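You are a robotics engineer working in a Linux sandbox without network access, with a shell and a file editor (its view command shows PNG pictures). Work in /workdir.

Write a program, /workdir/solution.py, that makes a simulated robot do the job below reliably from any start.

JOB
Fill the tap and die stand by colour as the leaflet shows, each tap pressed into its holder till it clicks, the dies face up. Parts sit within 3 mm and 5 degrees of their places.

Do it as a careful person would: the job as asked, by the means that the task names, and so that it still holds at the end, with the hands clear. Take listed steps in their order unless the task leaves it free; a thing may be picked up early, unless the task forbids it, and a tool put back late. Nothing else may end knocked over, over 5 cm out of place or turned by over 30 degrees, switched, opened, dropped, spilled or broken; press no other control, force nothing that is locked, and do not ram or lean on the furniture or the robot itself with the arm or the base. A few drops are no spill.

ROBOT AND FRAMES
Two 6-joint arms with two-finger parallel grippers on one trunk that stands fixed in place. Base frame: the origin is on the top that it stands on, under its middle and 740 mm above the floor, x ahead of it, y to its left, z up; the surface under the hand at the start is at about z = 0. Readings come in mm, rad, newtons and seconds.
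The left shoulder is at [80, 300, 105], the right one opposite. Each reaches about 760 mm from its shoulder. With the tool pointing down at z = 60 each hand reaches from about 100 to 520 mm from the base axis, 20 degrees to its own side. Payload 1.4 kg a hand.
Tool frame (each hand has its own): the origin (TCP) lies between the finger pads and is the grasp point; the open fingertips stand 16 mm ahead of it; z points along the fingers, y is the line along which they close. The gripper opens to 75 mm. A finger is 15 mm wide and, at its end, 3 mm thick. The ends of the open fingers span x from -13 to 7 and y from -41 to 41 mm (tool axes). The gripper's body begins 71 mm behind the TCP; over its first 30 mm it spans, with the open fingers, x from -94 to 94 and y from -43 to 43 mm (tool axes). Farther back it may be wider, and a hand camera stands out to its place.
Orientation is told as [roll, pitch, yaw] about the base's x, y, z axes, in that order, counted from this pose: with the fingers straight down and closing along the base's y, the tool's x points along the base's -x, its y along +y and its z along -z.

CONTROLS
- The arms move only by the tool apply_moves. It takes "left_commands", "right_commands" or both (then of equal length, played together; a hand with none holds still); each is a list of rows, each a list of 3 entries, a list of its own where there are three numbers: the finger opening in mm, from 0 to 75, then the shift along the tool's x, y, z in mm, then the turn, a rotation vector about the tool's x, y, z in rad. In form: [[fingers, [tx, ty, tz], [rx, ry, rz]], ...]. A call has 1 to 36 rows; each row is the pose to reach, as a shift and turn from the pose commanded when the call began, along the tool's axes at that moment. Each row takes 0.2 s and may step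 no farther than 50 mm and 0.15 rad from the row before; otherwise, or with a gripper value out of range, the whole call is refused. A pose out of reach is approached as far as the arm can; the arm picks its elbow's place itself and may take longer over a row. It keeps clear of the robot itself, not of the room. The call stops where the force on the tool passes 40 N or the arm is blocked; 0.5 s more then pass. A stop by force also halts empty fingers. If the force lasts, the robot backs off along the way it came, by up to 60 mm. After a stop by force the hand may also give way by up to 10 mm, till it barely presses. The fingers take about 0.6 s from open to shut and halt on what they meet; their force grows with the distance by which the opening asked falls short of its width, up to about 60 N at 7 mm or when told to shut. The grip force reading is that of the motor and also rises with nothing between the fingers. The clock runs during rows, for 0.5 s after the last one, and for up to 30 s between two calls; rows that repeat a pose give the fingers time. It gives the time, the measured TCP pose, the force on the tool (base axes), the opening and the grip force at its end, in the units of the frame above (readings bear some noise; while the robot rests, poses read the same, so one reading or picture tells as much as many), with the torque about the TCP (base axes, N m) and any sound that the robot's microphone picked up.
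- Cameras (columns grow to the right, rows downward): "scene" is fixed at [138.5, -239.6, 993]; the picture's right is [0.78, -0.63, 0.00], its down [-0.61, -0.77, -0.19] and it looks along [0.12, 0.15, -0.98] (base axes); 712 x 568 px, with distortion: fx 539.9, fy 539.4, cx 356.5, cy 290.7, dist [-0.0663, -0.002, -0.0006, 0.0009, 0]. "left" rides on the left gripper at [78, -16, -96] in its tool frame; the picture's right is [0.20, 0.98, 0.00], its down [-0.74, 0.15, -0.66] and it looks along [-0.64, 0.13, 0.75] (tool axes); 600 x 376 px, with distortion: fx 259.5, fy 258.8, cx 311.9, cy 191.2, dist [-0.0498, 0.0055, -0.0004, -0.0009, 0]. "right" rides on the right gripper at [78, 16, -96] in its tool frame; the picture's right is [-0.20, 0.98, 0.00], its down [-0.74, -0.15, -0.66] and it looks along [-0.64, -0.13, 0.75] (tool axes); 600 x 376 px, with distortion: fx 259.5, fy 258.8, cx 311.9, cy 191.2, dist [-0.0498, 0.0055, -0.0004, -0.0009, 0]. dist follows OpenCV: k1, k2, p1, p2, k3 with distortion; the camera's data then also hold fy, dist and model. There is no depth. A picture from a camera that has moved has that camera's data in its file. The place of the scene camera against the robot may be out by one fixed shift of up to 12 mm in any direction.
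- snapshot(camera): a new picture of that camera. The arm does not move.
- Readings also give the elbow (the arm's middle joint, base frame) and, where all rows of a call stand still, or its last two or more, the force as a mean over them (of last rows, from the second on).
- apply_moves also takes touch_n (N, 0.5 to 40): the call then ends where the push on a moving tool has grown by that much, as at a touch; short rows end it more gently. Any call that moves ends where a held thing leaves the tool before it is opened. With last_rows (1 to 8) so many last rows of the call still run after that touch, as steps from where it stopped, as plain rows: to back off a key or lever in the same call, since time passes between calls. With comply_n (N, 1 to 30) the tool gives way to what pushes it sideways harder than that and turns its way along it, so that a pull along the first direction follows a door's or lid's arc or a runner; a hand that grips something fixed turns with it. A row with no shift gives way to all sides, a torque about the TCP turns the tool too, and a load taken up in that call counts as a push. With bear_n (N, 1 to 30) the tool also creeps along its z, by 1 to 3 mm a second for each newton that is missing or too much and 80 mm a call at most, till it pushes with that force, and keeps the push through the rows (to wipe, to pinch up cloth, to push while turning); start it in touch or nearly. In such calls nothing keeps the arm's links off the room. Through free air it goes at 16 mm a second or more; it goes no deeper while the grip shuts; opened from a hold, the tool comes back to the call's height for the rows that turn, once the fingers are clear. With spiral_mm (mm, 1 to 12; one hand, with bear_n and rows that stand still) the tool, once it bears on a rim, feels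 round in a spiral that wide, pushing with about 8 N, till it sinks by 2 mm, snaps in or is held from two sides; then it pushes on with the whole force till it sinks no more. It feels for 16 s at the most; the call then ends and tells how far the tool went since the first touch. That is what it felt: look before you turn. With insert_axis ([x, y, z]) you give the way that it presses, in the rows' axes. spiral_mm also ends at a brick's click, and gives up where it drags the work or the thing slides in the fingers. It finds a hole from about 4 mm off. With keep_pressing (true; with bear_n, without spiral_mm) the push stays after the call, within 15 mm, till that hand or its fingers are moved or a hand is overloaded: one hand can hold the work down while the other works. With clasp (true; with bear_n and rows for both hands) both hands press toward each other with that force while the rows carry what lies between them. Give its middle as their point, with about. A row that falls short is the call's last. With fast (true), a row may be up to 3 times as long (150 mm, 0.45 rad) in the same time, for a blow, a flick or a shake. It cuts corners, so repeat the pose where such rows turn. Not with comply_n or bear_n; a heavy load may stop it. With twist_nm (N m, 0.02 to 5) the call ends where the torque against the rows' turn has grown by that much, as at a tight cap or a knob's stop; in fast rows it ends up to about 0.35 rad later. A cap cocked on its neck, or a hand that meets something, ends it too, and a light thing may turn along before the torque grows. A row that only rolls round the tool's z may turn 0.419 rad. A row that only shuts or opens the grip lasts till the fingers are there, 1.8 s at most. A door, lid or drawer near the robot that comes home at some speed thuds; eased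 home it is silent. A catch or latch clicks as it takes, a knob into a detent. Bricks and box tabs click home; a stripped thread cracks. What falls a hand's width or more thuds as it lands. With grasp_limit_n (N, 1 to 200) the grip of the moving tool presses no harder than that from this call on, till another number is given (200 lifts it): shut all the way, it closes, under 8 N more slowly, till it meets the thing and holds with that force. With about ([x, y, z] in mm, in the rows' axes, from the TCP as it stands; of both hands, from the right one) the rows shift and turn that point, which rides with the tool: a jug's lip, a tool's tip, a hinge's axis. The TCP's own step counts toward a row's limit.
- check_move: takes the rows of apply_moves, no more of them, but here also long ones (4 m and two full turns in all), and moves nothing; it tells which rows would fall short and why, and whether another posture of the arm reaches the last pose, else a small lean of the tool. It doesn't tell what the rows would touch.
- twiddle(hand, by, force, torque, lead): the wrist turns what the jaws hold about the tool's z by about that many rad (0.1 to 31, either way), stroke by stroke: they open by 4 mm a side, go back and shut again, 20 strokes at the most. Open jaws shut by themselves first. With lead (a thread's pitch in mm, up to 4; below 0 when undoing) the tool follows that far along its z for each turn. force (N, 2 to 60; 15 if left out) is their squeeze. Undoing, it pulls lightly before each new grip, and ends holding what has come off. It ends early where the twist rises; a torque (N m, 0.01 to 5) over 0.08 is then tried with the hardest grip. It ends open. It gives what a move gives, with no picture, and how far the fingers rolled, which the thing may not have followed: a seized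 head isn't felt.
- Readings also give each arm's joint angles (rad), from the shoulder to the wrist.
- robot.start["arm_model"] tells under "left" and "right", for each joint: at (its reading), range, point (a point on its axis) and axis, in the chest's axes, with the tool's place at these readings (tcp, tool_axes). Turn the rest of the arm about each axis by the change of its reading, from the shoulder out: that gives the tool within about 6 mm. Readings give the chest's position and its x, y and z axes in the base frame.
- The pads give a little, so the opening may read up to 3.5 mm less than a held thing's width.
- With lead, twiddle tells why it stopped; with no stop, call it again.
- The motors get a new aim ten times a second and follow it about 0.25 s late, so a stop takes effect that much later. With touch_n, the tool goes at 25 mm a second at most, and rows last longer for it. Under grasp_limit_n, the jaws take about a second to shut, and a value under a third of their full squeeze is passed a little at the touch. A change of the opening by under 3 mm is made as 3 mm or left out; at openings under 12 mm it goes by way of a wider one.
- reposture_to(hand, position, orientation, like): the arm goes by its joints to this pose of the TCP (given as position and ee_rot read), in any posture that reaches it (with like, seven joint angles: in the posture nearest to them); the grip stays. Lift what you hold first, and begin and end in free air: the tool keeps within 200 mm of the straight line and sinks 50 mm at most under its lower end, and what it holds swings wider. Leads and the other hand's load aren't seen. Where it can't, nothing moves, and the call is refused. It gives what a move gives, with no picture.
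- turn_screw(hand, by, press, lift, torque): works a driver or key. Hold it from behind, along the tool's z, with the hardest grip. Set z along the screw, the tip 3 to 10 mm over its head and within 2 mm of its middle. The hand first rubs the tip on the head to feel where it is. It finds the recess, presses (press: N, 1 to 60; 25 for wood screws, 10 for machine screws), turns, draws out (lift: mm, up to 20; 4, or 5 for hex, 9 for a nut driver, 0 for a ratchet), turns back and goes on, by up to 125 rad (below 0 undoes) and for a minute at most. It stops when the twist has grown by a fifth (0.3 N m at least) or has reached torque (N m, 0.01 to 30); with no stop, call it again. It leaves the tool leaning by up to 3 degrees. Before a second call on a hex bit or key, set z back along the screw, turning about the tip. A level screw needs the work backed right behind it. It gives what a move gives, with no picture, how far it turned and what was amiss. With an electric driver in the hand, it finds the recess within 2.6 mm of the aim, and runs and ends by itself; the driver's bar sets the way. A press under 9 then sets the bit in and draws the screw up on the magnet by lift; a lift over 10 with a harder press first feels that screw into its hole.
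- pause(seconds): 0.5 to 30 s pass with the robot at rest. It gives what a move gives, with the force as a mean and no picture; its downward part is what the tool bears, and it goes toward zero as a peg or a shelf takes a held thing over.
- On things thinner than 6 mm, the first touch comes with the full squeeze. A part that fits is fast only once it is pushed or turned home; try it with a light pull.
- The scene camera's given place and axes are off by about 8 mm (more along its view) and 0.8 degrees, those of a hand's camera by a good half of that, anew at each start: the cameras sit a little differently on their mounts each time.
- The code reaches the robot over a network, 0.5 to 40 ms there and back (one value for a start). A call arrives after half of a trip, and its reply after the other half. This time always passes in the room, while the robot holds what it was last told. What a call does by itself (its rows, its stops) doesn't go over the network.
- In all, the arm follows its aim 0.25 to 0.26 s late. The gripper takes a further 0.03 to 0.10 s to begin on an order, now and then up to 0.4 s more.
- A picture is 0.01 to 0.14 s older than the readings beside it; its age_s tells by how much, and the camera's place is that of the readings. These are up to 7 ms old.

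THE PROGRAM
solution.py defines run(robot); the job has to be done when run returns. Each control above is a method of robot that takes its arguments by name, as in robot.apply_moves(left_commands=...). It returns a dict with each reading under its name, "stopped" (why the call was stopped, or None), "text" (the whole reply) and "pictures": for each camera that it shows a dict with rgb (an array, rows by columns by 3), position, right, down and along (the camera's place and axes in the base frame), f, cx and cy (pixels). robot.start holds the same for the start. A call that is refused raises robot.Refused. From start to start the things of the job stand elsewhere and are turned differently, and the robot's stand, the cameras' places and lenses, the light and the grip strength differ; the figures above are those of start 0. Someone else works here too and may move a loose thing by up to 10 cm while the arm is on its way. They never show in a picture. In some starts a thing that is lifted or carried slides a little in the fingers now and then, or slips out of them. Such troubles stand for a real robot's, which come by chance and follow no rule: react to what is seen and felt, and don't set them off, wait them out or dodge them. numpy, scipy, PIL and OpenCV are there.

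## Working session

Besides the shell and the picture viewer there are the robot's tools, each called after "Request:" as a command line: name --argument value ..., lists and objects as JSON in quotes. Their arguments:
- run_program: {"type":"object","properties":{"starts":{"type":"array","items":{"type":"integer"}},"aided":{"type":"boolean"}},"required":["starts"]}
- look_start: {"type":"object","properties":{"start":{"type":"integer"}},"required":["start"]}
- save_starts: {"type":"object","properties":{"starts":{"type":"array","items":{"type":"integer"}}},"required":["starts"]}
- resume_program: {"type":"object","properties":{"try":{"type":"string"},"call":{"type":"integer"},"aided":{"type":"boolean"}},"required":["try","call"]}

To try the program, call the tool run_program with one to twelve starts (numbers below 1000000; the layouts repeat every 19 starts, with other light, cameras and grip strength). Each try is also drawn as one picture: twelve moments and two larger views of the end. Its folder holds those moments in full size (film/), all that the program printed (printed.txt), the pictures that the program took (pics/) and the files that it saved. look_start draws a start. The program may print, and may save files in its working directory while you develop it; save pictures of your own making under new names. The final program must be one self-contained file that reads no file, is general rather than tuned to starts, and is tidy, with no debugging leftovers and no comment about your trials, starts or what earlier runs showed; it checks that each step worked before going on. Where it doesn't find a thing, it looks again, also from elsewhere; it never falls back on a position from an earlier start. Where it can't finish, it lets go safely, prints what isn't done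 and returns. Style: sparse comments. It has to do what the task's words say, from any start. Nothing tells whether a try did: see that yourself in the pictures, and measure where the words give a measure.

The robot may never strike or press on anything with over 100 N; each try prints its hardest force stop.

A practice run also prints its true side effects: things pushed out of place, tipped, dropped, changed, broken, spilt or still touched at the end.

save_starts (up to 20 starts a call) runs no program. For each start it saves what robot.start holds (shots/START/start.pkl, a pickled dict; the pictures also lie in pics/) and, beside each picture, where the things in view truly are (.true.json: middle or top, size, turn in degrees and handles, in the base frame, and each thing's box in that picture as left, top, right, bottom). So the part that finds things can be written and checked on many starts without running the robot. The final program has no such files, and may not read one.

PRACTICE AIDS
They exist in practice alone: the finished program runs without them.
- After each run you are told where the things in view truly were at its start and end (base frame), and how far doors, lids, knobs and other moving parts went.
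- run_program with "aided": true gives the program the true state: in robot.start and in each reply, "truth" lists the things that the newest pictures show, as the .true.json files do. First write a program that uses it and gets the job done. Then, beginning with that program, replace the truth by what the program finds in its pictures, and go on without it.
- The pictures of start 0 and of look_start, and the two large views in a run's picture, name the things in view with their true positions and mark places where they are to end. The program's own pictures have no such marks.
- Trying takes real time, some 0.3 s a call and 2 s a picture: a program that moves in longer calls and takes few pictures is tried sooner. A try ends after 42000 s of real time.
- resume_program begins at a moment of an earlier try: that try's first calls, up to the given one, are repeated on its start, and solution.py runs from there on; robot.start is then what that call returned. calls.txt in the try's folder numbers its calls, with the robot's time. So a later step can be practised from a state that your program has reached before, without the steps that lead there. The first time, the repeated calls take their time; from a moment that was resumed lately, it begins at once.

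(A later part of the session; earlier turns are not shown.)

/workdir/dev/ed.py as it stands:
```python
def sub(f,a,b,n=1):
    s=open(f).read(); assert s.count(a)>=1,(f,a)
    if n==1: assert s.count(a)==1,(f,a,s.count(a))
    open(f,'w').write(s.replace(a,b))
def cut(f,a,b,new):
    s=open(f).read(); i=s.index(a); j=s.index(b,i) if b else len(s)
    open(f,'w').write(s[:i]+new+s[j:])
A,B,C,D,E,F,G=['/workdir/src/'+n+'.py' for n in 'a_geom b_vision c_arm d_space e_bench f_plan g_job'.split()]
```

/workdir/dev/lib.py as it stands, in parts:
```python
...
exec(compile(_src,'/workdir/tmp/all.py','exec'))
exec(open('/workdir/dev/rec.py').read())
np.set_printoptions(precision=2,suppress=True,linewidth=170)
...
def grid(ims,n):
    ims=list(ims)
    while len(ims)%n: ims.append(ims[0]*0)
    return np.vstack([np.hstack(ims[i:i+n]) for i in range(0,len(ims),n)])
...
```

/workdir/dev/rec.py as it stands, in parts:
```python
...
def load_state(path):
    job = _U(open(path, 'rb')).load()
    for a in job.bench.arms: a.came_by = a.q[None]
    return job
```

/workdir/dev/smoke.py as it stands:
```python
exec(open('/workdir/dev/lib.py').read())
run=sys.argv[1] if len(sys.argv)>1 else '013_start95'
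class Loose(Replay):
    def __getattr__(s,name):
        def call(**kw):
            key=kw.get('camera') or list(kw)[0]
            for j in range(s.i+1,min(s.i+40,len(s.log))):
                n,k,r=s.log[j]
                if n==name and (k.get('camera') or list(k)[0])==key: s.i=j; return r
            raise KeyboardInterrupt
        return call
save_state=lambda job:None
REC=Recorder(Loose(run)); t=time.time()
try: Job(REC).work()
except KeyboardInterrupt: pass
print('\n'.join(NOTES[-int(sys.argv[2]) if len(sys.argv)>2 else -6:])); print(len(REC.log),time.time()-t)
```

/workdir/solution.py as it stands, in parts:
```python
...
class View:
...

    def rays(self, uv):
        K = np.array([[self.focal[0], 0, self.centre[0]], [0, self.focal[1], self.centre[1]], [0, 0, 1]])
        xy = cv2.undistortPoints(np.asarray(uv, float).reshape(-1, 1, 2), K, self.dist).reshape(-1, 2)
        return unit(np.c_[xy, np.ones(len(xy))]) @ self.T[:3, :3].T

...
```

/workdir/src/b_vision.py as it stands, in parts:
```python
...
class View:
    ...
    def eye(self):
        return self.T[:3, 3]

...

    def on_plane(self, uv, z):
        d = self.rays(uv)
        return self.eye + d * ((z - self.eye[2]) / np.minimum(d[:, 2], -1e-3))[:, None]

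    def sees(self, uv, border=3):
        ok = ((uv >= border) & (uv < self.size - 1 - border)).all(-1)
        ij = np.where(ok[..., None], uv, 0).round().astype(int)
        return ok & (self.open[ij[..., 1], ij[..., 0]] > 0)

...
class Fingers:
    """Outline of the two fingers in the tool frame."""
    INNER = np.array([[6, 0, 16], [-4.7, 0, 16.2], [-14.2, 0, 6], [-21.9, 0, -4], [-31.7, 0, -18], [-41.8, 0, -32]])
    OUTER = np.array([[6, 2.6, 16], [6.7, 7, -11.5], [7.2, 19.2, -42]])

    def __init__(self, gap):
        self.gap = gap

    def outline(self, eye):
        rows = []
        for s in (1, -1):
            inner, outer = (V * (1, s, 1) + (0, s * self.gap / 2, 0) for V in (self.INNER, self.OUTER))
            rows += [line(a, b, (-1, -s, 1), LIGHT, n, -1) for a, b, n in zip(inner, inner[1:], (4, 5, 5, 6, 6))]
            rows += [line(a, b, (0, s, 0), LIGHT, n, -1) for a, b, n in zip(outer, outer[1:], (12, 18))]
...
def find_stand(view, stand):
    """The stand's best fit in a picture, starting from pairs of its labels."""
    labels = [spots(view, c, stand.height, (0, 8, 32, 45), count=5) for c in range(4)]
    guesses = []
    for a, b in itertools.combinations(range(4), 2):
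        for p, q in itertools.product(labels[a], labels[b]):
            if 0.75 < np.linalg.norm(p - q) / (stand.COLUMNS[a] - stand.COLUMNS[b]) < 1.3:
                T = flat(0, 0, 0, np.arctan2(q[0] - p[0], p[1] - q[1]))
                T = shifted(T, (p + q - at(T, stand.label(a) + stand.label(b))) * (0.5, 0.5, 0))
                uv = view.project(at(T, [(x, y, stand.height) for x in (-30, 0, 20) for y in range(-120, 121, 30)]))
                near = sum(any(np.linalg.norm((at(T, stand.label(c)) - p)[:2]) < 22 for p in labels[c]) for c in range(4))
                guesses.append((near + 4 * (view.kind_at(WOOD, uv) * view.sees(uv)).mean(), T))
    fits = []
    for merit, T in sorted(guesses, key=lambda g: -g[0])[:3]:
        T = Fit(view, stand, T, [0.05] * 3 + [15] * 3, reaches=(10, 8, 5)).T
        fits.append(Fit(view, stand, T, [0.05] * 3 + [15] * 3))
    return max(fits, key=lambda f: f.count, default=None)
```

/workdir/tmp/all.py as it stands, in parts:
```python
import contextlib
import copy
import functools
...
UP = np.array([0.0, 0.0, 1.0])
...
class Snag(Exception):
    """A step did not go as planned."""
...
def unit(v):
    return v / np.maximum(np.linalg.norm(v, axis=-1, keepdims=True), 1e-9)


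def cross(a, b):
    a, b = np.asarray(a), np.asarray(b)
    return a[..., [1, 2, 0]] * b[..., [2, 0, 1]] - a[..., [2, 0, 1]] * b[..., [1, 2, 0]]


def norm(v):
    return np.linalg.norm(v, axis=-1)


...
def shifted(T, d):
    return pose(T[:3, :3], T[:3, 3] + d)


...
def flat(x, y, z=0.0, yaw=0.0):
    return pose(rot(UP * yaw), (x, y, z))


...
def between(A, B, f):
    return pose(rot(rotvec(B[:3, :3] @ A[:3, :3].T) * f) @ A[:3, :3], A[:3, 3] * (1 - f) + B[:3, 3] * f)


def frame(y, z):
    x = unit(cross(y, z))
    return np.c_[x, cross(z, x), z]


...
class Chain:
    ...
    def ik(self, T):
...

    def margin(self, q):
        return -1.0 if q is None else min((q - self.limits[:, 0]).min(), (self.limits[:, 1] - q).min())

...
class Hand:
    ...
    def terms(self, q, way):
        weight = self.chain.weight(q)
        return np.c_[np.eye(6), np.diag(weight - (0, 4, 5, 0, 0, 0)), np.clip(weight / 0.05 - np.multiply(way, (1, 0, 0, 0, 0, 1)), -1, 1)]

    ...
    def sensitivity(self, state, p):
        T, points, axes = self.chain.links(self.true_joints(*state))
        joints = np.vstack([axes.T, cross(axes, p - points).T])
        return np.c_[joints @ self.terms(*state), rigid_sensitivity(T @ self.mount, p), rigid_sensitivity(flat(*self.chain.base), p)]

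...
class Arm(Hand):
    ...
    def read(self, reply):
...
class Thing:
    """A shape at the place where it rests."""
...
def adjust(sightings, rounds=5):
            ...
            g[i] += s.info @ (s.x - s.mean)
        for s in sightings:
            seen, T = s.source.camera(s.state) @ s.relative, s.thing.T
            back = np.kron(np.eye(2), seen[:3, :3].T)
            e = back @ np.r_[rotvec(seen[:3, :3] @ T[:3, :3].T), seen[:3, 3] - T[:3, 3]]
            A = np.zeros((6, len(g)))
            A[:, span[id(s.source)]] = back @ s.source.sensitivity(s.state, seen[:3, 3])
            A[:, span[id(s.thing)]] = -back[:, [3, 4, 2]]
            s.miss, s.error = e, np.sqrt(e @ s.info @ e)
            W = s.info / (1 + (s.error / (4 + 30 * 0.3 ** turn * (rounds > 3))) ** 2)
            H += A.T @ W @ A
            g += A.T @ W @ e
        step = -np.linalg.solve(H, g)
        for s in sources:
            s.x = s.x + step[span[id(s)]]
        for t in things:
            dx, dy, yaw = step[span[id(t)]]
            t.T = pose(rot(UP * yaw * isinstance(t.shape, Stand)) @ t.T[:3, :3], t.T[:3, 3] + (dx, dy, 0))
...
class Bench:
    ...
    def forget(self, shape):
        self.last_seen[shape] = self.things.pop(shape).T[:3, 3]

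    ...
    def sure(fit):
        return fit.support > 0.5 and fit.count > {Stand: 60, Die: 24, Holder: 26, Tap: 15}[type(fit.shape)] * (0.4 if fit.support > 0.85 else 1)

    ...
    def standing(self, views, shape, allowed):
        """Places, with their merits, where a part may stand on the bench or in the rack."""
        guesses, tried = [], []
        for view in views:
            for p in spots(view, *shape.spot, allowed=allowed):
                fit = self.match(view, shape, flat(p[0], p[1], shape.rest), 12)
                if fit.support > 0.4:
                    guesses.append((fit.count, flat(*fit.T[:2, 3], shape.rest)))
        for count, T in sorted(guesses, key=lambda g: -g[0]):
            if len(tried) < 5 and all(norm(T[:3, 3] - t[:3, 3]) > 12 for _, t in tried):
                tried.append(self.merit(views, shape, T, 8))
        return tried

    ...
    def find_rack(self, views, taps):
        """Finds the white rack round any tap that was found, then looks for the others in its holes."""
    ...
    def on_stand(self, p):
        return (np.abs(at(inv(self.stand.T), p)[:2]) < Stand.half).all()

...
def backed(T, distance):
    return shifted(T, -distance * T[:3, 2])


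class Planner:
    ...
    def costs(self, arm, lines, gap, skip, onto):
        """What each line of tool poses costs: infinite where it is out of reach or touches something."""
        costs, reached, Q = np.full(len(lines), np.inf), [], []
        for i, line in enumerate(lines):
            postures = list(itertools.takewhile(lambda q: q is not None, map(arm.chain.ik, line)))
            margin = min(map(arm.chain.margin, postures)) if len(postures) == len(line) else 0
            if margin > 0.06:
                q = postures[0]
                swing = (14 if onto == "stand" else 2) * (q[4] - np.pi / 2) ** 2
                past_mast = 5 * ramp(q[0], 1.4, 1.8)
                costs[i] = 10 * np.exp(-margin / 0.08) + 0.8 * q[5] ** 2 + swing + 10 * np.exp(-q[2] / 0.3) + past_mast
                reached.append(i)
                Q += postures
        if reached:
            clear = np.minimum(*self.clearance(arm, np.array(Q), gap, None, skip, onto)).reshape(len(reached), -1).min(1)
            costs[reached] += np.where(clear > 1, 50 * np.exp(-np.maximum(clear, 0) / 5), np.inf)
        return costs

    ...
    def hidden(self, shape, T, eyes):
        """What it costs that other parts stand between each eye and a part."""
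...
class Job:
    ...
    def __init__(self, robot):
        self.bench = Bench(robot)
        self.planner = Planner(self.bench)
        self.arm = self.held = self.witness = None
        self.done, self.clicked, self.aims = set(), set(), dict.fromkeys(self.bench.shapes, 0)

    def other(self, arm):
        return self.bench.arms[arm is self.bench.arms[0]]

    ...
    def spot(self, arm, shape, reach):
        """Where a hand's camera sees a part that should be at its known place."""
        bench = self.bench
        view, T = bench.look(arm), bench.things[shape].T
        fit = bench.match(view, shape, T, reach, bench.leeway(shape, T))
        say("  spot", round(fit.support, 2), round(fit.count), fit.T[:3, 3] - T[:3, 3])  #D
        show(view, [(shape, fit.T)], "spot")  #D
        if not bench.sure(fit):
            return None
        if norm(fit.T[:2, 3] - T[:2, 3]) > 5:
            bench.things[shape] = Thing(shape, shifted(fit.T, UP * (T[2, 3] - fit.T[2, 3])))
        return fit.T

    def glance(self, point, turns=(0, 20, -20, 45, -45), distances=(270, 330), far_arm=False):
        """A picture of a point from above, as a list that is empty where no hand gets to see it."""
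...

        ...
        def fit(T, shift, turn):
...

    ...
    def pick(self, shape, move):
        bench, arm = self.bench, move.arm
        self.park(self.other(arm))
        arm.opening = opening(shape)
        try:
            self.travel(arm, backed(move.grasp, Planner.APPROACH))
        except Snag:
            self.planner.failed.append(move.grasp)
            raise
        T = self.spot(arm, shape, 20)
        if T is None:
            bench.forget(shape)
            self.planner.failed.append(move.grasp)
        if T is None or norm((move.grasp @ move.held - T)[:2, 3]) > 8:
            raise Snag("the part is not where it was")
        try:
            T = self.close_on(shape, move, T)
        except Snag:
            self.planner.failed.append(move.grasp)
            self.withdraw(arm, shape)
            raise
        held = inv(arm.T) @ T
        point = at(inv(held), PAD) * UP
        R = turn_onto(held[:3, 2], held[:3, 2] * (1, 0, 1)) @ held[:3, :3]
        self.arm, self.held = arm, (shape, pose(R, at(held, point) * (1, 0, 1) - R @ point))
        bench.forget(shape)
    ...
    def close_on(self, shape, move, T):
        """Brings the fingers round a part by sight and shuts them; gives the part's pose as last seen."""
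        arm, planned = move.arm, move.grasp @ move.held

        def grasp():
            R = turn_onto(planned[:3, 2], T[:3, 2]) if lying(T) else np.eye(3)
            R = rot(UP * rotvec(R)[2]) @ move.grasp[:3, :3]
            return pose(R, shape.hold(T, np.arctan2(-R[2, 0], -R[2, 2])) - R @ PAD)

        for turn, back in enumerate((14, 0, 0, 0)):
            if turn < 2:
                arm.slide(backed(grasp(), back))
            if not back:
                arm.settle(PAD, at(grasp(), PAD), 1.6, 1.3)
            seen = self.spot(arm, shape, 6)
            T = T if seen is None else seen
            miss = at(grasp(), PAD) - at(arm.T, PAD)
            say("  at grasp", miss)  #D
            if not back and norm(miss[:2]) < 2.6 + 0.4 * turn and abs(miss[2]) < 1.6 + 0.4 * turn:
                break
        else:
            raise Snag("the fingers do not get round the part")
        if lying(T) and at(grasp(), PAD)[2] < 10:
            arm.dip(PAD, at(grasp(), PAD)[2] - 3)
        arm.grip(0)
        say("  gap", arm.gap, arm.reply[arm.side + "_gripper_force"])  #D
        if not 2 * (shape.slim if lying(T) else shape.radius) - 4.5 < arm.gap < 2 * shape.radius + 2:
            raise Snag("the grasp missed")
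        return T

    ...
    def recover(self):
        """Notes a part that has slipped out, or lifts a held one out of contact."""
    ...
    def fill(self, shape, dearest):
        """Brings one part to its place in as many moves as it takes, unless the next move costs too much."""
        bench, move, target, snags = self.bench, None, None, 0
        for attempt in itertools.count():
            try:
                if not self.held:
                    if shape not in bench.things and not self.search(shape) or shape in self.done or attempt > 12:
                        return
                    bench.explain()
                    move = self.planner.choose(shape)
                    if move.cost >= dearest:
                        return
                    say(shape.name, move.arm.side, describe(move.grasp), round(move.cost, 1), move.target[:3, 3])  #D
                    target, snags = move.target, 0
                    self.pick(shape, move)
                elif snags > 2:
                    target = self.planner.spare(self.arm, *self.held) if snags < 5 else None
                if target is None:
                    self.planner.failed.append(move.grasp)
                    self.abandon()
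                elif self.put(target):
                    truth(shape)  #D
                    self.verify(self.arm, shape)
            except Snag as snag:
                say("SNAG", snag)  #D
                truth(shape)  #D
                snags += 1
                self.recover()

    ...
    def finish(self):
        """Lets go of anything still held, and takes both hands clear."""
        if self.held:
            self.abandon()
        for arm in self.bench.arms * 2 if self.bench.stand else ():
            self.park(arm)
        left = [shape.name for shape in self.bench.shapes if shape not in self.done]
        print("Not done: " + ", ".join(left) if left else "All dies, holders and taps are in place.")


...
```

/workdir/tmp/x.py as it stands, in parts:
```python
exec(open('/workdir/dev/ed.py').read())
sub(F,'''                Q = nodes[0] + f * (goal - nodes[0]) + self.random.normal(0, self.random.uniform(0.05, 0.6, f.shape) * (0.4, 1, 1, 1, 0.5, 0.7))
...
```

```bash
cd /workdir && export OMP_NUM_THREADS=1 OPENBLAS_NUM_THREADS=1 && python3 - <<'E'
exec(open('dev/ed.py').read())
sub(G,'''        """Where a hand's camera sees a part that should be at its known place."""''','''        """The fit of a part round its known place in a new picture; the place follows it."""''')
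sub(G,'''        if not bench.sure(fit):
            return None
        if norm(fit.T[:2, 3] - T[:2, 3]) > 5:
            bench.things[shape] = Thing(shape, shifted(fit.T, UP * (T[2, 3] - fit.T[2, 3])))
        return fit.T
''','''        if bench.sure(fit) and norm(fit.T[:2, 3] - T[:2, 3]) > 5:
            bench.things[shape] = Thing(shape, shifted(fit.T, UP * (T[2, 3] - fit.T[2, 3])))
        return fit
''')
sub(G,'''        T = self.spot(arm, shape, 20)
        if T is None:
            bench.forget(shape)
            self.planner.failed.append(move.grasp)
        if T is None or norm((move.grasp @ move.held - T)[:2, 3]) > 8:
            raise Snag("the part is not where it was")
        try:
            T = self.close_on(shape, move, T)
''','''        fit = self.spot(arm, shape, 20)
        if not bench.sure(fit):
            bench.forget(shape)
            self.planner.failed.append(move.grasp)
        if not bench.sure(fit) or norm((move.grasp @ move.held - fit.T)[:2, 3]) > 8:
            raise Snag("the part is not where it was")
        try:
            T = self.close_on(shape, move, fit.T)
''')
sub(G,'''            seen = self.spot(arm, shape, 6)
            T = T if seen is None else seen
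''','''            fit = self.spot(arm, shape, 6)
            if fit.support < 0.2 < fit.shown:
                self.bench.forget(shape)
                raise Snag("the part is not where it was")
            T = fit.T if self.bench.sure(fit) else T
''')
E
cat > dev/final.py <<'E'
import glob,ast,re,builtins,collections
src=''.join(open(f).read() for f in sorted(glob.glob('/workdir/src/[a-z]_*.py')))
out=''.join(l for l in src.splitlines(True) if not l.rstrip().endswith('#D'))
tree=ast.parse(out)
defined=set(dir(builtins))
for n in ast.walk(tree):
    if isinstance(n,(ast.FunctionDef,ast.ClassDef)): defined.add(n.name)
    if isinstance(n,ast.Name) and isinstance(n.ctx,ast.Store): defined.add(n.id)
    if isinstance(n,ast.arg): defined.add(n.arg)
    if isinstance(n,ast.alias): defined.add(n.asname or n.name)
    if isinstance(n,ast.ExceptHandler) and n.name: defined.add(n.name)
loads=collections.Counter(n.id for n in ast.walk(tree) if isinstance(n,ast.Name) and isinstance(n.ctx,ast.Load))
attrs=collections.Counter(n.attr for n in ast.walk(tree) if isinstance(n,ast.Attribute) and isinstance(n.ctx,ast.Load))
print('undefined',set(loads)-defined)
print('unused defs',[n.name for n in ast.walk(tree) if isinstance(n,(ast.FunctionDef,ast.ClassDef)) and not loads[n.name]+attrs[n.name] and n.name[:2]!='__'])
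print('unused imports',[n.asname or n.name for n in ast.walk(tree) if isinstance(n,ast.alias) and not loads[n.asname or n.name]])
print('unused attrs',{n.attr for n in ast.walk(tree) if isinstance(n,ast.Attribute) and isinstance(n.ctx,ast.Store) and not attrs[n.attr]})
for c in [tree]+[n for n in ast.walk(tree) if isinstance(n,ast.ClassDef)]:
    for s in c.body:
        if isinstance(s,ast.Assign):
            for n in ast.walk(s):
                if isinstance(n,ast.Name) and isinstance(n.ctx,ast.Store) and not loads[n.id]+attrs[n.id]: print('unused const',n.id)
for f in ast.walk(tree):
    if isinstance(f,ast.FunctionDef):
        st={n.id for n in ast.walk(f) if isinstance(n,ast.Name) and isinstance(n.ctx,ast.Store)}|{a.arg for a in f.args.args}|{n.name for n in ast.walk(f) if isinstance(n,ast.ExceptHandler) and n.name}
        ld={n.id for n in ast.walk(f) if isinstance(n,ast.Name) and isinstance(n.ctx,ast.Load)}
        u=st-ld-{'_','self'}
        if u: print('unused local',f.name,u)
print('lines',out.count('\n'),'longest',sorted(map(len,out.split('\n')))[-12:], 'over 140:',sum(len(l)>140 for l in out.split('\n')))
open('/workdir/tmp/final.py','w').write(out)
E
python3 dev/final.py; grep -n "#" tmp/final.py | grep -v -- "-----"
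```

```text
undefined set()
unused defs ['on_plane']
unused imports []
unused attrs {'miss'}
unused const RED
unused const GREEN
unused const BLUE
unused local find_stand {'merit'}
unused local likeness {'T', 'view'}
unused local bite {'T', 'tilt'}
unused local bite {'tilt'}
unused local outline {'eye'}
unused local standing {'count'}
unused local fill {'snag'}
lines 2136 longest [135, 136, 138, 139, 140, 143, 143, 144, 147, 149, 152, 153] over 140: 7
441:        # Between the fingers its top is shaded, so any step in colour has to do.
529:        # Shaded wood looks yellow too, but is darker than the paint.
1083:            # The tall things ahead are the leaflets, which lean back.
1117:    # Look-out poses about an arm's base: inward heading, radius, height, turn, tilt, finger opening.
1531:        # On the open bench, a part that is set down a little aslant rights itself.
1657:    # Aims at a seat, ahead of and beside the camera's view, to be tried in turn.
1747:            # A holder's black stub is left out, as it merges with the hole behind it.
1753:            # A tap's turn hardly shows from here; it is left to the other hand's camera.
2111:            # Awkward parts wait till their neighbours of the same step are out of the way.
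```

```bash
cd /workdir && awk 'length>132 && !/#D$/ {print FILENAME":"FNR": "$0}' src/*.py
```

```text
src/b_vision.py:337:         if isinstance(shape, Part) and norm(cross(where[:3, 3] - T[:3, 3], unit(view.eye - T[:3, 3]))) > other.height + shape.height + 30:
src/b_vision.py:449:         for z, back, thick in ((14.5, -5, 3), (7, -13, 4), (-3, -21, 6), (-14, -29, 9), (-28, -43, 14), (-44, -66, 20), (-60, -95, 26)):
src/c_arm.py:27:     SPREAD = np.array([0.03] * 6 + [0.002, 0.002, 0.01, 0.01, 0.01, 0.01] + [0.003] + [0.008] * 3 + [4, 4, 6] + [0.004, 0.007, 0.001, 1.5, 2, 1.5])
src/c_arm.py:53:         return np.c_[np.eye(6), np.diag(weight - (0, 4, 5, 0, 0, 0)), np.clip(weight / 0.05 - np.multiply(way, (1, 0, 0, 0, 0, 1)), -1, 1)]
src/c_arm.py:64:         return np.c_[joints @ self.terms(*state), rigid_sensitivity(T @ self.mount, p), rigid_sensitivity(flat(*self.chain.base), p)]
src/c_arm.py:220:         path = list(itertools.takewhile(lambda q: q is not None, (self.chain.ik(between(A, T, f)) for f in np.linspace(0, 1, n + 1))))
src/c_arm.py:279:         hand = Fingers(gap).balls() + [(x, y, -70, 13) for x in (-83, -57, -30, -4) for y in (-32, -11, 11, 32)] + [(-76, 0, -92, 16), (-44, 0, -92, 30)]
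src/c_arm.py:285:         groups = [(5, at(self.chain.tool, hand[:, :3])), (3, np.array([P[4] - (21, 0, 0), self.chain.wrist])), (2, np.linspace(P[3], P[2], 6))]
src/d_space.py:34:         return ndimage.map_coordinates(far, np.moveaxis((P[..., :2] - self.grid[0, 0]) / self.CELL, -1, 0), order=0, mode="nearest") < reach
src/e_bench.py:71:         return fit.support > 0.5 and fit.count > {Stand: 60, Die: 24, Holder: 26, Tap: 15}[type(fit.shape)] * (0.4 if fit.support > 0.85 else 1)
src/e_bench.py:179:         poses = [flat(*p, 0, yaw) @ flat(x * self.PITCH, 0) for p in seeds for x in (0.5, 1.5) for yaw in np.radians(range(0, 360, 2))]
src/f_plan.py:101:             costs += self.hidden(shape, T, np.array([(backed(G, back) @ arm.mount)[:3, 3] for G in poses for back in (0, 30)])).reshape(-1, 2).sum(1)
src/f_plan.py:219:         """Corner postures of a clear way to a goal posture, or None; the room that it wants grows with the distance from its ends."""
src/g_job.py:73:                 close = [view for turns in ((40, 25, 55, 10), (-40, -25, -55, -10), (0, 12, -12)) for view in self.glance(mark, turns, (200, 250, 310))]
src/g_job.py:91:             bench.find_rack(views, [tap for tap in bench.shapes[8:] if tap in bench.things and not bench.on_stand(bench.things[tap].T[:3, 3])])
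```

```bash
cd /workdir && export OMP_NUM_THREADS=1 OPENBLAS_NUM_THREADS=1 && rm -rf tmp/src_v5 && cp -r src tmp/src_v5 && python3 - <<'E'
exec(open('dev/ed.py').read())
cut(B,'    def on_plane(','    def sees(','')
sub(B,'''        if isinstance(shape, Part) and norm(cross(where[:3, 3] - T[:3, 3], unit(view.eye - T[:3, 3]))) > other.height + shape.height + 30:
''','''        aside = norm(cross(where[:3, 3] - T[:3, 3], unit(view.eye - T[:3, 3])))
        if isinstance(shape, Part) and aside > other.height + shape.height + 30:
''')
sub(B,'''        for z, back, thick in ((14.5, -5, 3), (7, -13, 4), (-3, -21, 6), (-14, -29, 9), (-28, -43, 14), (-44, -66, 20), (-60, -95, 26)):
''','''        for z, back, thick in self.SECTIONS:
''')
sub(B,'''    OUTER = np.array([[6, 2.6, 16], [6.7, 7, -11.5], [7.2, 19.2, -42]])
''','''    OUTER = np.array([[6, 2.6, 16], [6.7, 7, -11.5], [7.2, 19.2, -42]])
    SECTIONS = (14.5, -5, 3), (7, -13, 4), (-3, -21, 6), (-14, -29, 9), (-28, -43, 14), (-44, -66, 20), (-60, -95, 26)
''')
sub(B,'for merit, T in sorted(guesses, key=lambda g: -g[0])[:3]','for _, T in sorted(guesses, key=lambda g: -g[0])[:3]')
sub(C,'''[0.003] + [0.008] * 3 + [4, 4, 6] + [0.004''','''[0.003]
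                      + [0.008] * 3 + [4, 4, 6] + [0.004''')
sub(C,'''        return np.c_[np.eye(6), np.diag(weight - (0, 4, 5, 0, 0, 0)), np.clip(weight / 0.05 - np.multiply(way, (1, 0, 0, 0, 0, 1)), -1, 1)]
''','''        slack = np.clip(weight / 0.05 - np.multiply(way, (1, 0, 0, 0, 0, 1)), -1, 1)
        return np.c_[np.eye(6), np.diag(weight - (0, 4, 5, 0, 0, 0)), slack]
''')
sub(C,'''        joints = np.vstack([axes.T, cross(axes, p - points).T])
        return np.c_[joints @ self.terms(*state), rigid''','''        joints = np.vstack([axes.T, cross(axes, p - points).T]) @ self.terms(*state)
        return np.c_[joints, rigid''')
sub(C,'''        path = list(itertools.takewhile(lambda q: q is not None, (self.chain.ik(between(A, T, f)) for f in np.linspace(0, 1, n + 1))))
''','''        path = self.chain.postures(between(A, T, f) for f in np.linspace(0, 1, n + 1))
''')
sub(A,'''    def margin(self, q):''','''    def postures(self, poses):
        """The postures for a line of poses, up to the first that is out of reach."""
        return list(itertools.takewhile(lambda q: q is not None, map(self.ik, poses)))

    def margin(self, q):''')
sub(F,'postures = list(itertools.takewhile(lambda q: q is not None, map(arm.chain.ik, line)))','postures = arm.chain.postures(line)')
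sub(C,''' for y in (-32, -11, 11, 32)] + [(-76, 0, -92, 16), (-44, 0, -92, 30)]
''',''' for y in (-32, -11, 11, 32)]
        hand += [(-76, 0, -92, 16), (-44, 0, -92, 30)]
''')
sub(C,'''self.chain.wrist])), (2, np.linspace(P[3], P[2], 6))]''','''self.chain.wrist])),
                  (2, np.linspace(P[3], P[2], 6))]''')
sub(C,'''            s.miss, s.error = e, np.sqrt(e @ s.info @ e)
            W = s.info / (1 + (s.error / (4 + 30 * 0.3 ** turn * (rounds > 3))) ** 2)''','''            W = s.info / (1 + e @ s.info @ e / (4 + 30 * 0.3 ** turn * (rounds > 3)) ** 2)''')
sub(D,'''        return ndimage.map_coordinates(far, np.moveaxis((P[..., :2] - self.grid[0, 0]) / self.CELL, -1, 0), order=0, mode="nearest") < reach
''','''        index = np.moveaxis((P[..., :2] - self.grid[0, 0]) / self.CELL, -1, 0)
        return ndimage.map_coordinates(far, index, order=0, mode="nearest") < reach
''')
sub(E,'''        return fit.support > 0.5 and fit.count > {Stand: 60, Die: 24, Holder: 26, Tap: 15}[type(fit.shape)] * (0.4 if fit.support > 0.85 else 1)
''','''        enough = {Stand: 60, Die: 24, Holder: 26, Tap: 15}[type(fit.shape)] * (0.4 if fit.support > 0.85 else 1)
        return fit.support > 0.5 and fit.count > enough
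''')
sub(E,'''        poses = [flat(*p, 0, yaw) @ flat(x * self.PITCH, 0) for p in seeds for x in (0.5, 1.5) for yaw in np.radians(range(0, 360, 2))]
''','''        yaws = np.radians(range(0, 360, 2))
        poses = [flat(*p, 0, yaw) @ flat(x * self.PITCH, 0) for p in seeds for x in (0.5, 1.5) for yaw in yaws]
''')
sub(E,'for count, T in sorted(guesses','for _, T in sorted(guesses')
sub(F,'''            costs += self.hidden(shape, T, np.array([(backed(G, back) @ arm.mount)[:3, 3] for G in poses for back in (0, 30)])).reshape(-1, 2).sum(1)
''','''            eyes = np.array([(backed(G, back) @ arm.mount)[:3, 3] for G in poses for back in (0, 30)])
            costs += self.hidden(shape, T, eyes).reshape(-1, 2).sum(1)
''')
sub(F,'"""Corner postures of a clear way to a goal posture, or None; the room that it wants grows with the distance from its ends."""','"""Corner postures of a clear way to a goal posture, or None; it wants more room the farther it is from its ends."""')
sub(G,'''                close = [view for turns in ((40, 25, 55, 10), (-40, -25, -55, -10), (0, 12, -12)) for view in self.glance(mark, turns, (200, 250, 310))]
''','''                sides = (40, 25, 55, 10), (-40, -25, -55, -10), (0, 12, -12)
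                close = [view for turns in sides for view in self.glance(mark, turns, (200, 250, 310))]
''')
sub(G,'''            bench.find_rack(views, [tap for tap in bench.shapes[8:] if tap in bench.things and not bench.on_stand(bench.things[tap].T[:3, 3])])
''','''            loose = [tap for tap in bench.shapes[8:] if tap in bench.things and not bench.on_stand(bench.things[tap].T[:3, 3])]
            bench.find_rack(views, loose)
''')
sub(G,'''                snags += 1
                self.recover()''','''                snags, self.troubles[shape] = snags + 1, f" ({snag})"
                self.recover()''')
sub(G,'''        self.done, self.clicked, self.aims = set(), set(), dict.fromkeys(self.bench.shapes, 0)''','''        self.done, self.clicked, self.troubles, self.aims = set(), set(), {}, dict.fromkeys(self.bench.shapes, 0)''')
sub(G,'left = [shape.name for shape in','left = [shape.name + self.troubles.get(shape, "") for shape in')
sub(A,'import contextlib\n','''"""Fills the tap and die stand by colour: the dies, then the holders, then each tap pressed in till it clicks.

Parts and stand are found by fitting their outlines to the pictures; the same fits calibrate cameras and arms.
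Lengths are in mm, and poses are 4 x 4 matrices in the base frame.
"""
import contextlib
''')
sub('dev/rec.py',"    for a in job.bench.arms: a.came_by = a.q[None]\n","    for a in job.bench.arms: a.came_by = a.q[None]\n    job.troubles = {}\n")
E
python3 dev/final.py; timeout 500 python3 dev/smoke.py 026_start285 12 2>&1 | tail -14
```

```text
undefined set()
unused defs ['rays']
unused imports []
unused attrs set()
unused const RED
unused const GREEN
unused const BLUE
unused local likeness {'view', 'T'}
unused local bite {'tilt', 'T'}
unused local bite {'tilt'}
unused local outline {'eye'}
lines 2152 longest [128, 129, 129, 129, 130, 130, 130, 130, 131, 131, 131, 132] over 140: 0
 159 SNAG the arm met something
 159   TRUE green banded die [466.0, 185.0, 9.0] tilt 0 [0.0, 18.0]
 161 SNAG the arm met something
 161   TRUE green banded die [465.0, 187.0, 23.0] tilt 0 [13.0, 32.0]
 163 SNAG the arm met something
 163   TRUE green banded die [139.0, -28.0, 15.0] tilt 1 [6.0, 24.0]
 165 SNAG the arm met something
 165   TRUE green banded die [139.0, -28.0, 9.0] tilt 1 [0.0, 18.0]
 167 SNAG the arm met something
 167   TRUE green banded die [139.0, -28.0, 9.0] tilt 0 [0.0, 18.0]
 169 SNAG the arm met something
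 169   TRUE green banded die [139.0, -28.0, 9.0] tilt 0 [0.0, 18.0]
170 68.30165195465088
```

```bash
cd /workdir && export OMP_NUM_THREADS=1 OPENBLAS_NUM_THREADS=1 && python3 - <<'E'
exec(open('dev/ed.py').read())
cut(B,'    def rays(','    def sees(','')
E
python3 dev/final.py; timeout 500 python3 dev/smoke.py 026_start285 400 2>&1 | grep -v pulse | awk '$1>=133 && $1<=143' | cut -c1-120; cp tmp/final.py solution.py; grep -nE "say\(|show\(|truth|pickle|open\(|print\(" solution.py
```

```text
undefined set()
unused defs []
unused imports []
unused attrs set()
unused const RED
unused const GREEN
unused const BLUE
unused local likeness {'view', 'T'}
unused local bite {'tilt', 'T'}
unused local bite {'tilt'}
unused local outline {'eye'}
lines 2147 longest [128, 129, 129, 129, 130, 130, 130, 130, 131, 131, 131, 132] over 140: 0
 134   TRUE red banded die [348.0, -115.0, 29.0] tilt 0 [22.0, 36.0]
 135   seated? red die 0.86 57 1.0 0.6 1.1
 135 green die left (yaw -10 tilt 0) 11.5 [120. -15.   0.]
 137   spot 0.96 46 [0.25 0.44 0.27]
 139   spot 0.0 0 [-0.91 -2.73  0.  ]
 143 SNAG the arm met something
 143   TRUE green banded die [466.0, 185.0, 9.0] tilt 0 [0.0, 18.0]
2138:        print("Not done: " + ", ".join(left) if left else "All dies, holders and taps are in place.")
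```

Request:
run_program --starts '[400,401,402,403]'

```text
start 400: the program ran to its end; ended at 649 s after 459 calls; force stops 0; side effects: none; picture: runs/027_start400/film.png
truly, at the start (base frame, mm): yellow tap holder middle [257.0, -346.0, 23.0], turned -69.0 degrees; yellow banded die middle [472.0, 208.0, 6.0], turned 40.0 degrees; red tap holder middle [416.0, -304.0, 23.0], turned 95.0 degrees; red banded die middle [298.0, 153.0, 7.0], turned -95.0 degrees; green tap holder middle [148.0, -312.0, 23.0], turned 107.0 degrees; green banded die middle [403.0, 138.0, 9.0], turned -86.0 degrees; blue tap holder middle [331.0, -356.0, 23.0], turned 104.0 degrees; blue banded die middle [31.0, 103.0, 11.0], turned 172.0 degrees; yellow ringed tap middle [310.0, 60.0, 49.0], turned -94.0 degrees; red ringed tap middle [180.0, 69.0, 54.0], turned -94.0 degrees; green ringed tap middle [374.0, 56.0, 61.0], turned -94.0 degrees; blue ringed tap middle [245.0, 64.0, 64.0], turned -94.0 degrees; knurled nut middle [307.0, 388.0, 86.0], turned -90.0 degrees; scrap tray middle [307.0, 261.0, 15.0], turned -90.0 degrees; chaser middle [331.0, 409.0, 45.0], turned -45.0 degrees; pipe guide middle [307.0, 433.0, 77.0], turned -90.0 degrees
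truly, at the end (base frame, mm): yellow tap holder middle [357.0, -50.0, 29.0], turned 8.0 degrees; yellow banded die middle [297.0, -50.0, 27.0], turned -40.0 degrees; red tap holder middle [357.0, -115.0, 29.0], turned 90.0 degrees; red banded die middle [297.0, -115.0, 29.0], turned -130.0 degrees; green tap holder middle [357.0, -182.0, 29.0], turned 107.0 degrees; green banded die middle [297.0, -182.0, 31.0], turned 176.0 degrees; blue tap holder middle [357.0, -254.0, 29.0], turned 64.0 degrees; blue banded die middle [297.0, -254.0, 33.0], turned 170.0 degrees; yellow ringed tap middle [357.0, -50.0, 72.0], turned -135.0 degrees; red ringed tap middle [357.0, -115.0, 77.0], turned -145.0 degrees; green ringed tap middle [357.0, -182.0, 84.0], turned -123.0 degrees; blue ringed tap middle [357.0, -254.0, 87.0], turned -144.0 degrees; knurled nut middle [307.0, 388.0, 86.0], turned -90.0 degrees; pipe guide middle [307.0, 433.0, 77.0], turned -90.0 degrees; die head cover middle [307.0, 433.0, 71.0], turned -90.0 degrees; chaser middle [331.0, 409.0, 45.0], turned -45.0 degrees
All dies, holders and taps are in place.

start 401: the program ran to its end; ended at 815 s after 672 calls; force stops 0; side effects: none; picture: runs/027_start401/film.png
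truly, at the start (base frame, mm): yellow banded die middle [461.0, 80.0, 6.0], turned -82.0 degrees; red tap holder middle [478.0, -398.0, 23.0], turned -26.0 degrees; red banded die middle [246.0, 52.0, 7.0], turned 148.0 degrees; green tap holder middle [236.0, -310.0, 23.0], turned 146.0 degrees; green banded die middle [372.0, 80.0, 9.0], turned -99.0 degrees; blue tap holder middle [364.0, -434.0, 23.0], turned -112.0 degrees; blue banded die middle [99.0, 34.0, 11.0], turned -168.0 degrees; yellow ringed tap middle [453.0, -3.0, 49.0], turned -96.0 degrees; red ringed tap middle [324.0, 10.0, 54.0], turned -96.0 degrees; green ringed tap middle [518.0, -9.0, 61.0], turned -96.0 degrees; blue ringed tap middle [389.0, 4.0, 64.0], turned -96.0 degrees; knurled nut middle [357.0, 338.0, 86.0], turned -90.0 degrees; pipe guide middle [357.0, 383.0, 77.0], turned -90.0 degrees; die head cover middle [357.0, 383.0, 71.0], turned -90.0 degrees; chaser middle [333.0, 359.0, 45.0], turned -135.0 degrees; chaser middle [381.0, 407.0, 45.0], turned 45.0 degrees
truly, at the end (base frame, mm): yellow tap holder middle [407.0, -100.0, 29.0], turned 149.0 degrees; yellow banded die middle [347.0, -100.0, 27.0], turned -107.0 degrees; red tap holder middle [407.0, -165.0, 29.0], turned -40.0 degrees; red banded die middle [347.0, -165.0, 29.0], turned 101.0 degrees; green tap holder middle [407.0, -232.0, 29.0], turned 123.0 degrees; green banded die middle [347.0, -232.0, 31.0], turned -117.0 degrees; blue tap holder middle [407.0, -304.0, 29.0], turned -143.0 degrees; blue banded die middle [347.0, -304.0, 33.0], turned -146.0 degrees; yellow ringed tap middle [407.0, -100.0, 72.0], turned -90.0 degrees; red ringed tap middle [407.0, -165.0, 77.0], turned -148.0 degrees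; green ringed tap middle [407.0, -232.0, 84.0], turned -114.0 degrees; blue ringed tap middle [407.0, -304.0, 87.0], turned -138.0 degrees; knurled nut middle [357.0, 338.0, 86.0], turned -90.0 degrees; chaser middle [333.0, 359.0, 45.0], turned -135.0 degrees; die head cover middle [357.0, 383.0, 71.0], turned -90.0 degrees; scrap tray middle [357.0, 211.0, 15.0], turned -90.0 degrees
All dies, holders and taps are in place.

start 402: the program ran to its end; ended at 701 s after 432 calls; force stops 0; side effects: none; picture: runs/027_start402/film.png
truly, at the start (base frame, mm): yellow tap holder middle [211.0, -413.0, 23.0], turned -51.0 degrees; yellow banded die middle [512.0, 96.0, 6.0], turned -19.0 degrees; red tap holder middle [483.0, -348.0, 23.0], turned 45.0 degrees; red banded die middle [242.0, 71.0, 7.0], turned 180.0 degrees; green tap holder middle [202.0, -289.0, 23.0], turned 158.0 degrees; green banded die middle [366.0, 77.0, 9.0], turned 39.0 degrees; blue tap holder middle [349.0, -415.0, 23.0], turned -140.0 degrees; blue banded die middle [212.0, 182.0, 11.0], turned -172.0 degrees; yellow ringed tap middle [402.0, 6.0, 49.0], turned -90.0 degrees; red ringed tap middle [272.0, 6.0, 54.0], turned -90.0 degrees; green ringed tap middle [467.0, 6.0, 61.0], turned -90.0 degrees; blue ringed tap middle [337.0, 6.0, 64.0], turned -90.0 degrees; knurled nut middle [357.0, 338.0, 86.0], turned -90.0 degrees; pipe guide middle [357.0, 383.0, 77.0], turned -90.0 degrees; die head cover middle [357.0, 383.0, 71.0], turned -90.0 degrees; chaser middle [381.0, 407.0, 45.0], turned 45.0 degrees
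truly, at the end (base frame, mm): yellow tap holder middle [407.0, -100.0, 29.0], turned -115.0 degrees; yellow banded die middle [347.0, -100.0, 27.0], turned -2.0 degrees; red tap holder middle [526.0, -229.0, 19.0], turned -175.0 degrees; red banded die middle [347.0, -165.0, 29.0], turned 130.0 degrees; green tap holder middle [407.0, -232.0, 29.0], turned -135.0 degrees; green banded die middle [347.0, -232.0, 31.0], turned 24.0 degrees; blue tap holder middle [406.0, -304.0, 29.0], turned -179.0 degrees; blue banded die middle [347.0, -304.0, 33.0], turned 67.0 degrees; yellow ringed tap middle [407.0, -100.0, 72.0], turned -90.0 degrees; red ringed tap middle [272.0, 6.0, 54.0], turned -90.0 degrees; green ringed tap middle [407.0, -232.0, 84.0], turned -115.0 degrees; blue ringed tap middle [406.0, -304.0, 87.0], turned -139.0 degrees; knurled nut middle [357.0, 338.0, 86.0], turned -90.0 degrees; pipe guide middle [357.0, 383.0, 77.0], turned -90.0 degrees; die head cover middle [357.0, 383.0, 71.0], turned -90.0 degrees; scrap tray middle [357.0, 211.0, 15.0], turned -90.0 degrees
Not done: red holder (the arm was stopped), red tap

start 403: the program ran to its end; ended at 756 s after 541 calls; force stops 0; side effects: none; picture: runs/027_start403/film.png
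truly, at the start (base frame, mm): yellow tap holder middle [348.0, -346.0, 23.0], turned 85.0 degrees; yellow banded die middle [475.0, 206.0, 6.0], turned -50.0 degrees; red tap holder middle [584.0, -370.0, 23.0], turned 114.0 degrees; red banded die middle [252.0, 82.0, 7.0], turned -82.0 degrees; green tap holder middle [192.0, -276.0, 23.0], turned -133.0 degrees; green banded die middle [419.0, 140.0, 9.0], turned -90.0 degrees; blue tap holder middle [275.0, -386.0, 23.0], turned -150.0 degrees; blue banded die middle [175.0, -10.0, 11.0], turned -58.0 degrees; yellow ringed tap middle [448.0, 65.0, 49.0], turned -94.0 degrees; red ringed tap middle [318.0, 74.0, 54.0], turned -94.0 degrees; green ringed tap middle [513.0, 61.0, 61.0], turned -94.0 degrees; blue ringed tap middle [383.0, 70.0, 64.0], turned -94.0 degrees; knurled nut middle [357.0, 388.0, 86.0], turned -90.0 degrees; scrap tray middle [357.0, 261.0, 15.0], turned -90.0 degrees; chaser middle [381.0, 409.0, 45.0], turned -45.0 degrees; chaser middle [333.0, 409.0, 45.0], turned -135.0 degrees
truly, at the end (base frame, mm): yellow tap holder middle [407.0, -50.0, 29.0], turned 119.0 degrees; yellow banded die middle [347.0, -50.0, 27.0], turned -29.0 degrees; red tap holder middle [407.0, -115.0, 29.0], turned 154.0 degrees; red banded die middle [347.0, -115.0, 29.0], turned 164.0 degrees; green tap holder middle [407.0, -182.0, 29.0], turned -135.0 degrees; green banded die middle [347.0, -182.0, 31.0], turned -155.0 degrees; blue tap holder middle [407.0, -254.0, 29.0], turned -82.0 degrees; blue banded die middle [347.0, -254.0, 33.0], turned -166.0 degrees; yellow ringed tap middle [407.0, -50.0, 72.0], turned -108.0 degrees; red ringed tap middle [407.0, -115.0, 77.0], turned -133.0 degrees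; green ringed tap middle [407.0, -182.0, 84.0], turned -101.0 degrees; blue ringed tap middle [407.0, -254.0, 87.0], turned -137.0 degrees; knurled nut middle [357.0, 388.0, 86.0], turned -90.0 degrees; pipe guide middle [357.0, 433.0, 77.0], turned -90.0 degrees; die head cover middle [357.0, 433.0, 71.0], turned -90.0 degrees; chaser middle [381.0, 409.0, 45.0], turned -45.0 degrees
All dies, holders and taps are in place.
```

```bash
cd /workdir && ls runs/027_start402 runs/027_start402/pics | head -30; ls runs/027_start402/pics | wc -l; head -c 1500 runs/027_start402/calls.txt; grep -n -i -E "stop|left the|thud|heard" runs/027_start402/calls.txt | cut -c1-250 | head -20
```

```text
runs/027_start402:
calls.txt
film
film.png
pics
printed.txt
solution.py

runs/027_start402/pics:
000_left.json
000_left.png
000_right.json
000_right.png
000_scene.json
000_scene.png
002_left.json
002_left.png
005_left.json
005_left.png
007_left.json
007_left.png
008_scene.json
008_scene.png
010_left.json
010_left.png
013_left.json
013_left.png
015_left.json
015_left.png
016_scene.json
272
1 2.2 s apply_moves
2 2.2 s snapshot
3 5.3 s apply_moves
4 5.3 s snapshot
5 8.3 s apply_moves
6 8.3 s snapshot
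7 8.3 s snapshot
8 10.6 s apply_moves
9 10.6 s snapshot
10 14.3 s apply_moves
11 14.3 s snapshot
12 17.3 s apply_moves
13 17.3 s snapshot
14 17.4 s snapshot
15 20.4 s apply_moves
16 20.4 s snapshot
17 25.3 s apply_moves
18 25.3 s snapshot
19 28.5 s apply_moves
20 28.5 s snapshot
21 28.6 s snapshot
22 30.9 s apply_moves
23 30.9 s snapshot
24 33.8 s apply_moves
25 33.8 s snapshot
26 36.8 s apply_moves
27 36.8 s snapshot
28 36.9 s snapshot
29 39.1 s apply_moves
30 39.1 s snapshot
31 42.8 s apply_moves
32 42.8 s snapshot
33 45.8 s apply_moves
34 45.8 s snapshot
35 45.9 s snapshot
36 49.1 s apply_moves
37 49.1 s snapshot
38 54.0 s apply_moves
39 54.0 s snapshot
40 57.0 s apply_moves
41 57.0 s snapshot
42 57.1 s snapshot
43 89.0 s apply_moves
44 92.5 s apply_moves
45 92.5 s snapshot
46 94.1 s apply_moves
47 94.1 s snapshot
48 95.5 s apply_moves
49 95.5 s snapshot
50 96.9 s apply_moves
51 96.9 s snapshot
52 98.2 s apply_moves
53 106.8 s apply_moves
54 108.1 s apply_moves
55 108.1 s snapshot
56 109.6 s apply_moves
57 110.5 s apply_moves
58 111.4 s apply_moves
59 112.4 s apply_moves
60 113.3 s apply_moves
61 114.2 s apply_moves
62 114.2 s snapshot
63 115.4 s apply_moves
64 116.4 s apply_moves
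65 117.3 s apply_moves
66 118.2 s apply_moves
67 118.2 s snapshot
68 119.5 s apply_moves
69 120.4 s apply_moves
70 121.3 s apply_moves
71 122.4 s apply_moves
72 124.0 s apply_moves
73 12
```

View /workdir/runs/027_start402/film.png

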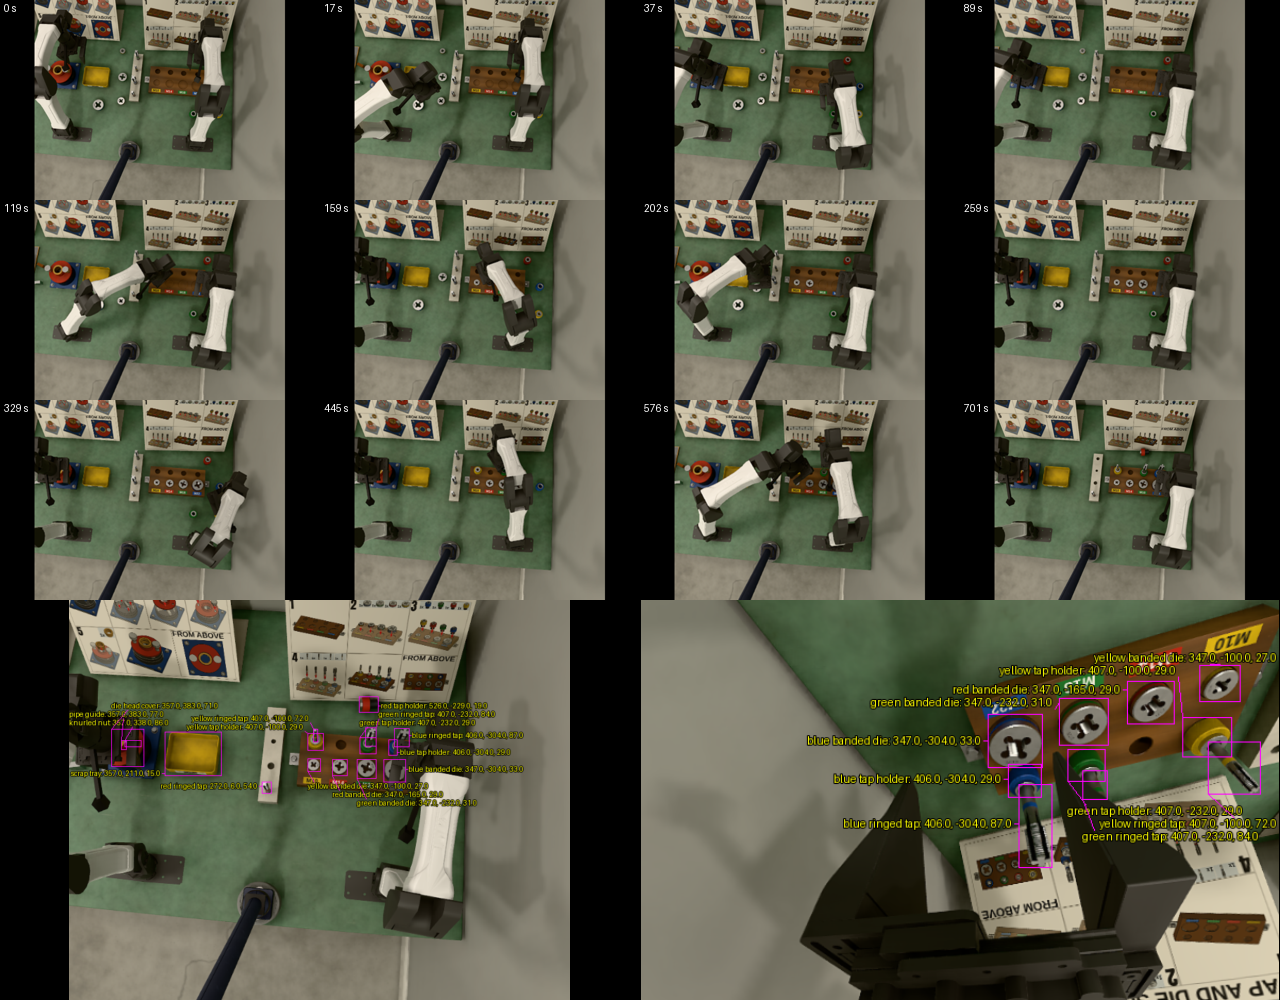

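```bash
cd /workdir && awk '$2>335 && $2<470' runs/027_start402/calls.txt | tr '\n' ';' | sed 's/apply_moves/m/g; s/snapshot/S/g; s/ s / /g'; echo; ls runs/027_start402/pics/*.png | sed 's/.*\///' | tr '\n' ' '
```

```text
208 336.2 m;209 336.2 S;210 337.8 m;211 344.6 m;212 344.6 S;213 346.2 m;214 347.1 m;215 348.0 m;216 348.9 m;217 349.9 m;218 349.9 S;219 351.1 m;220 352.1 m;221 353.1 m;222 353.1 S;223 354.4 m;224 355.3 m;225 356.4 m;226 357.4 m;227 358.5 m;228 359.4 m;229 360.5 m;230 362.1 m;231 362.1 S;232 367.6 m;233 367.6 S;234 369.4 m;235 369.5 S;236 370.9 m;237 370.9 S;238 372.4 m;239 372.4 S;240 373.8 m;241 377.0 m;242 379.5 m;243 379.5 S;244 382.8 m;245 382.8 S;246 386.9 m;247 386.9 S;248 390.6 m;249 390.6 S;250 394.0 m;251 394.0 S;252 422.7 check_move;253 422.7 check_move;254 426.2 m;255 426.3 S;256 427.9 m;257 427.9 S;258 429.6 m;259 429.6 S;260 431.6 m;261 431.6 S;262 433.1 m;263 438.3 m;264 438.3 S;265 439.7 m;266 440.6 m;267 441.5 m;268 442.4 m;269 442.4 S;270 443.8 m;271 443.8 S;272 445.1 m;273 446.0 m;274 446.9 m;275 447.8 m;276 449.0 m;277 449.9 m;278 451.0 m;279 452.5 m;280 452.5 S;281 457.4 m;282 457.4 S;283 459.1 m;284 459.2 S;285 460.6 m;286 461.6 m;287 462.5 m;288 462.5 S;289 464.4 m;290 464.5 S;291 466.0 m;
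000_left.png 000_right.png 000_scene.png 002_left.png 005_left.png 007_left.png 008_scene.png 010_left.png 013_left.png 015_left.png 016_scene.png 018_left.png 021_left.png 023_left.png 024_scene.png 026_right.png 029_right.png 031_right.png 032_scene.png 034_right.png 037_right.png 039_right.png 040_scene.png 042_right.png 045_right.png 047_right.png 048_scene.png 052_left.png 055_left.png 057_left.png 059_left.png 064_left.png 072_left.png 077_left.png 084_left.png 088_right.png 091_right.png 098_right.png 102_right.png 104_right.png 108_right.png 114_right.png 118_right.png 125_right.png 128_right.png 132_left.png 134_left.png 137_left.png 139_left.png 143_right.png 145_right.png 147_right.png 149_right.png 153_right.png 158_right.png 162_right.png 168_right.png 174_left.png 176_left.png 178_left.png 180_left.png 184_left.png 194_right.png 196_right.png 202_right.png 204_right.png 208_right.png 214_right.png 217_right.png 223_right.png 228_right.png 230_right.png 234_right.png 236_right.png 239_right.png 246_right.png 250_right.png 259_right.png 262_right.png 264_right.png 266_right.png 268_right.png 272_right.png 274_scene.png 276_right.png 278_right.png 280_right.png 285_right.png 287_right.png 289_right.png 291_right.png 294_right.png 299_right.png 301_right.png 311_right.png 313_right.png 315_right.png 319_right.png 321_right.png 325_right.png 330_right.png 333_right.png 342_right.png 345_right.png 347_right.png 349_right.png 351_right.png 355_right.png 356_left.png 362_right.png 363_left.png 379_right.png 381_right.png 383_right.png 388_right.png 390_right.png 395_right.png 396_left.png 399_right.png 400_left.png 416_right.png 418_right.png 421_right.png 423_right.png 425_right.png 429_right.png 430_left.png 436_right.png 437_left.png 443_right.png 444_left.png 460_right.png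 462_right.png 464_right.png 467_right.png 469_right.png 
```

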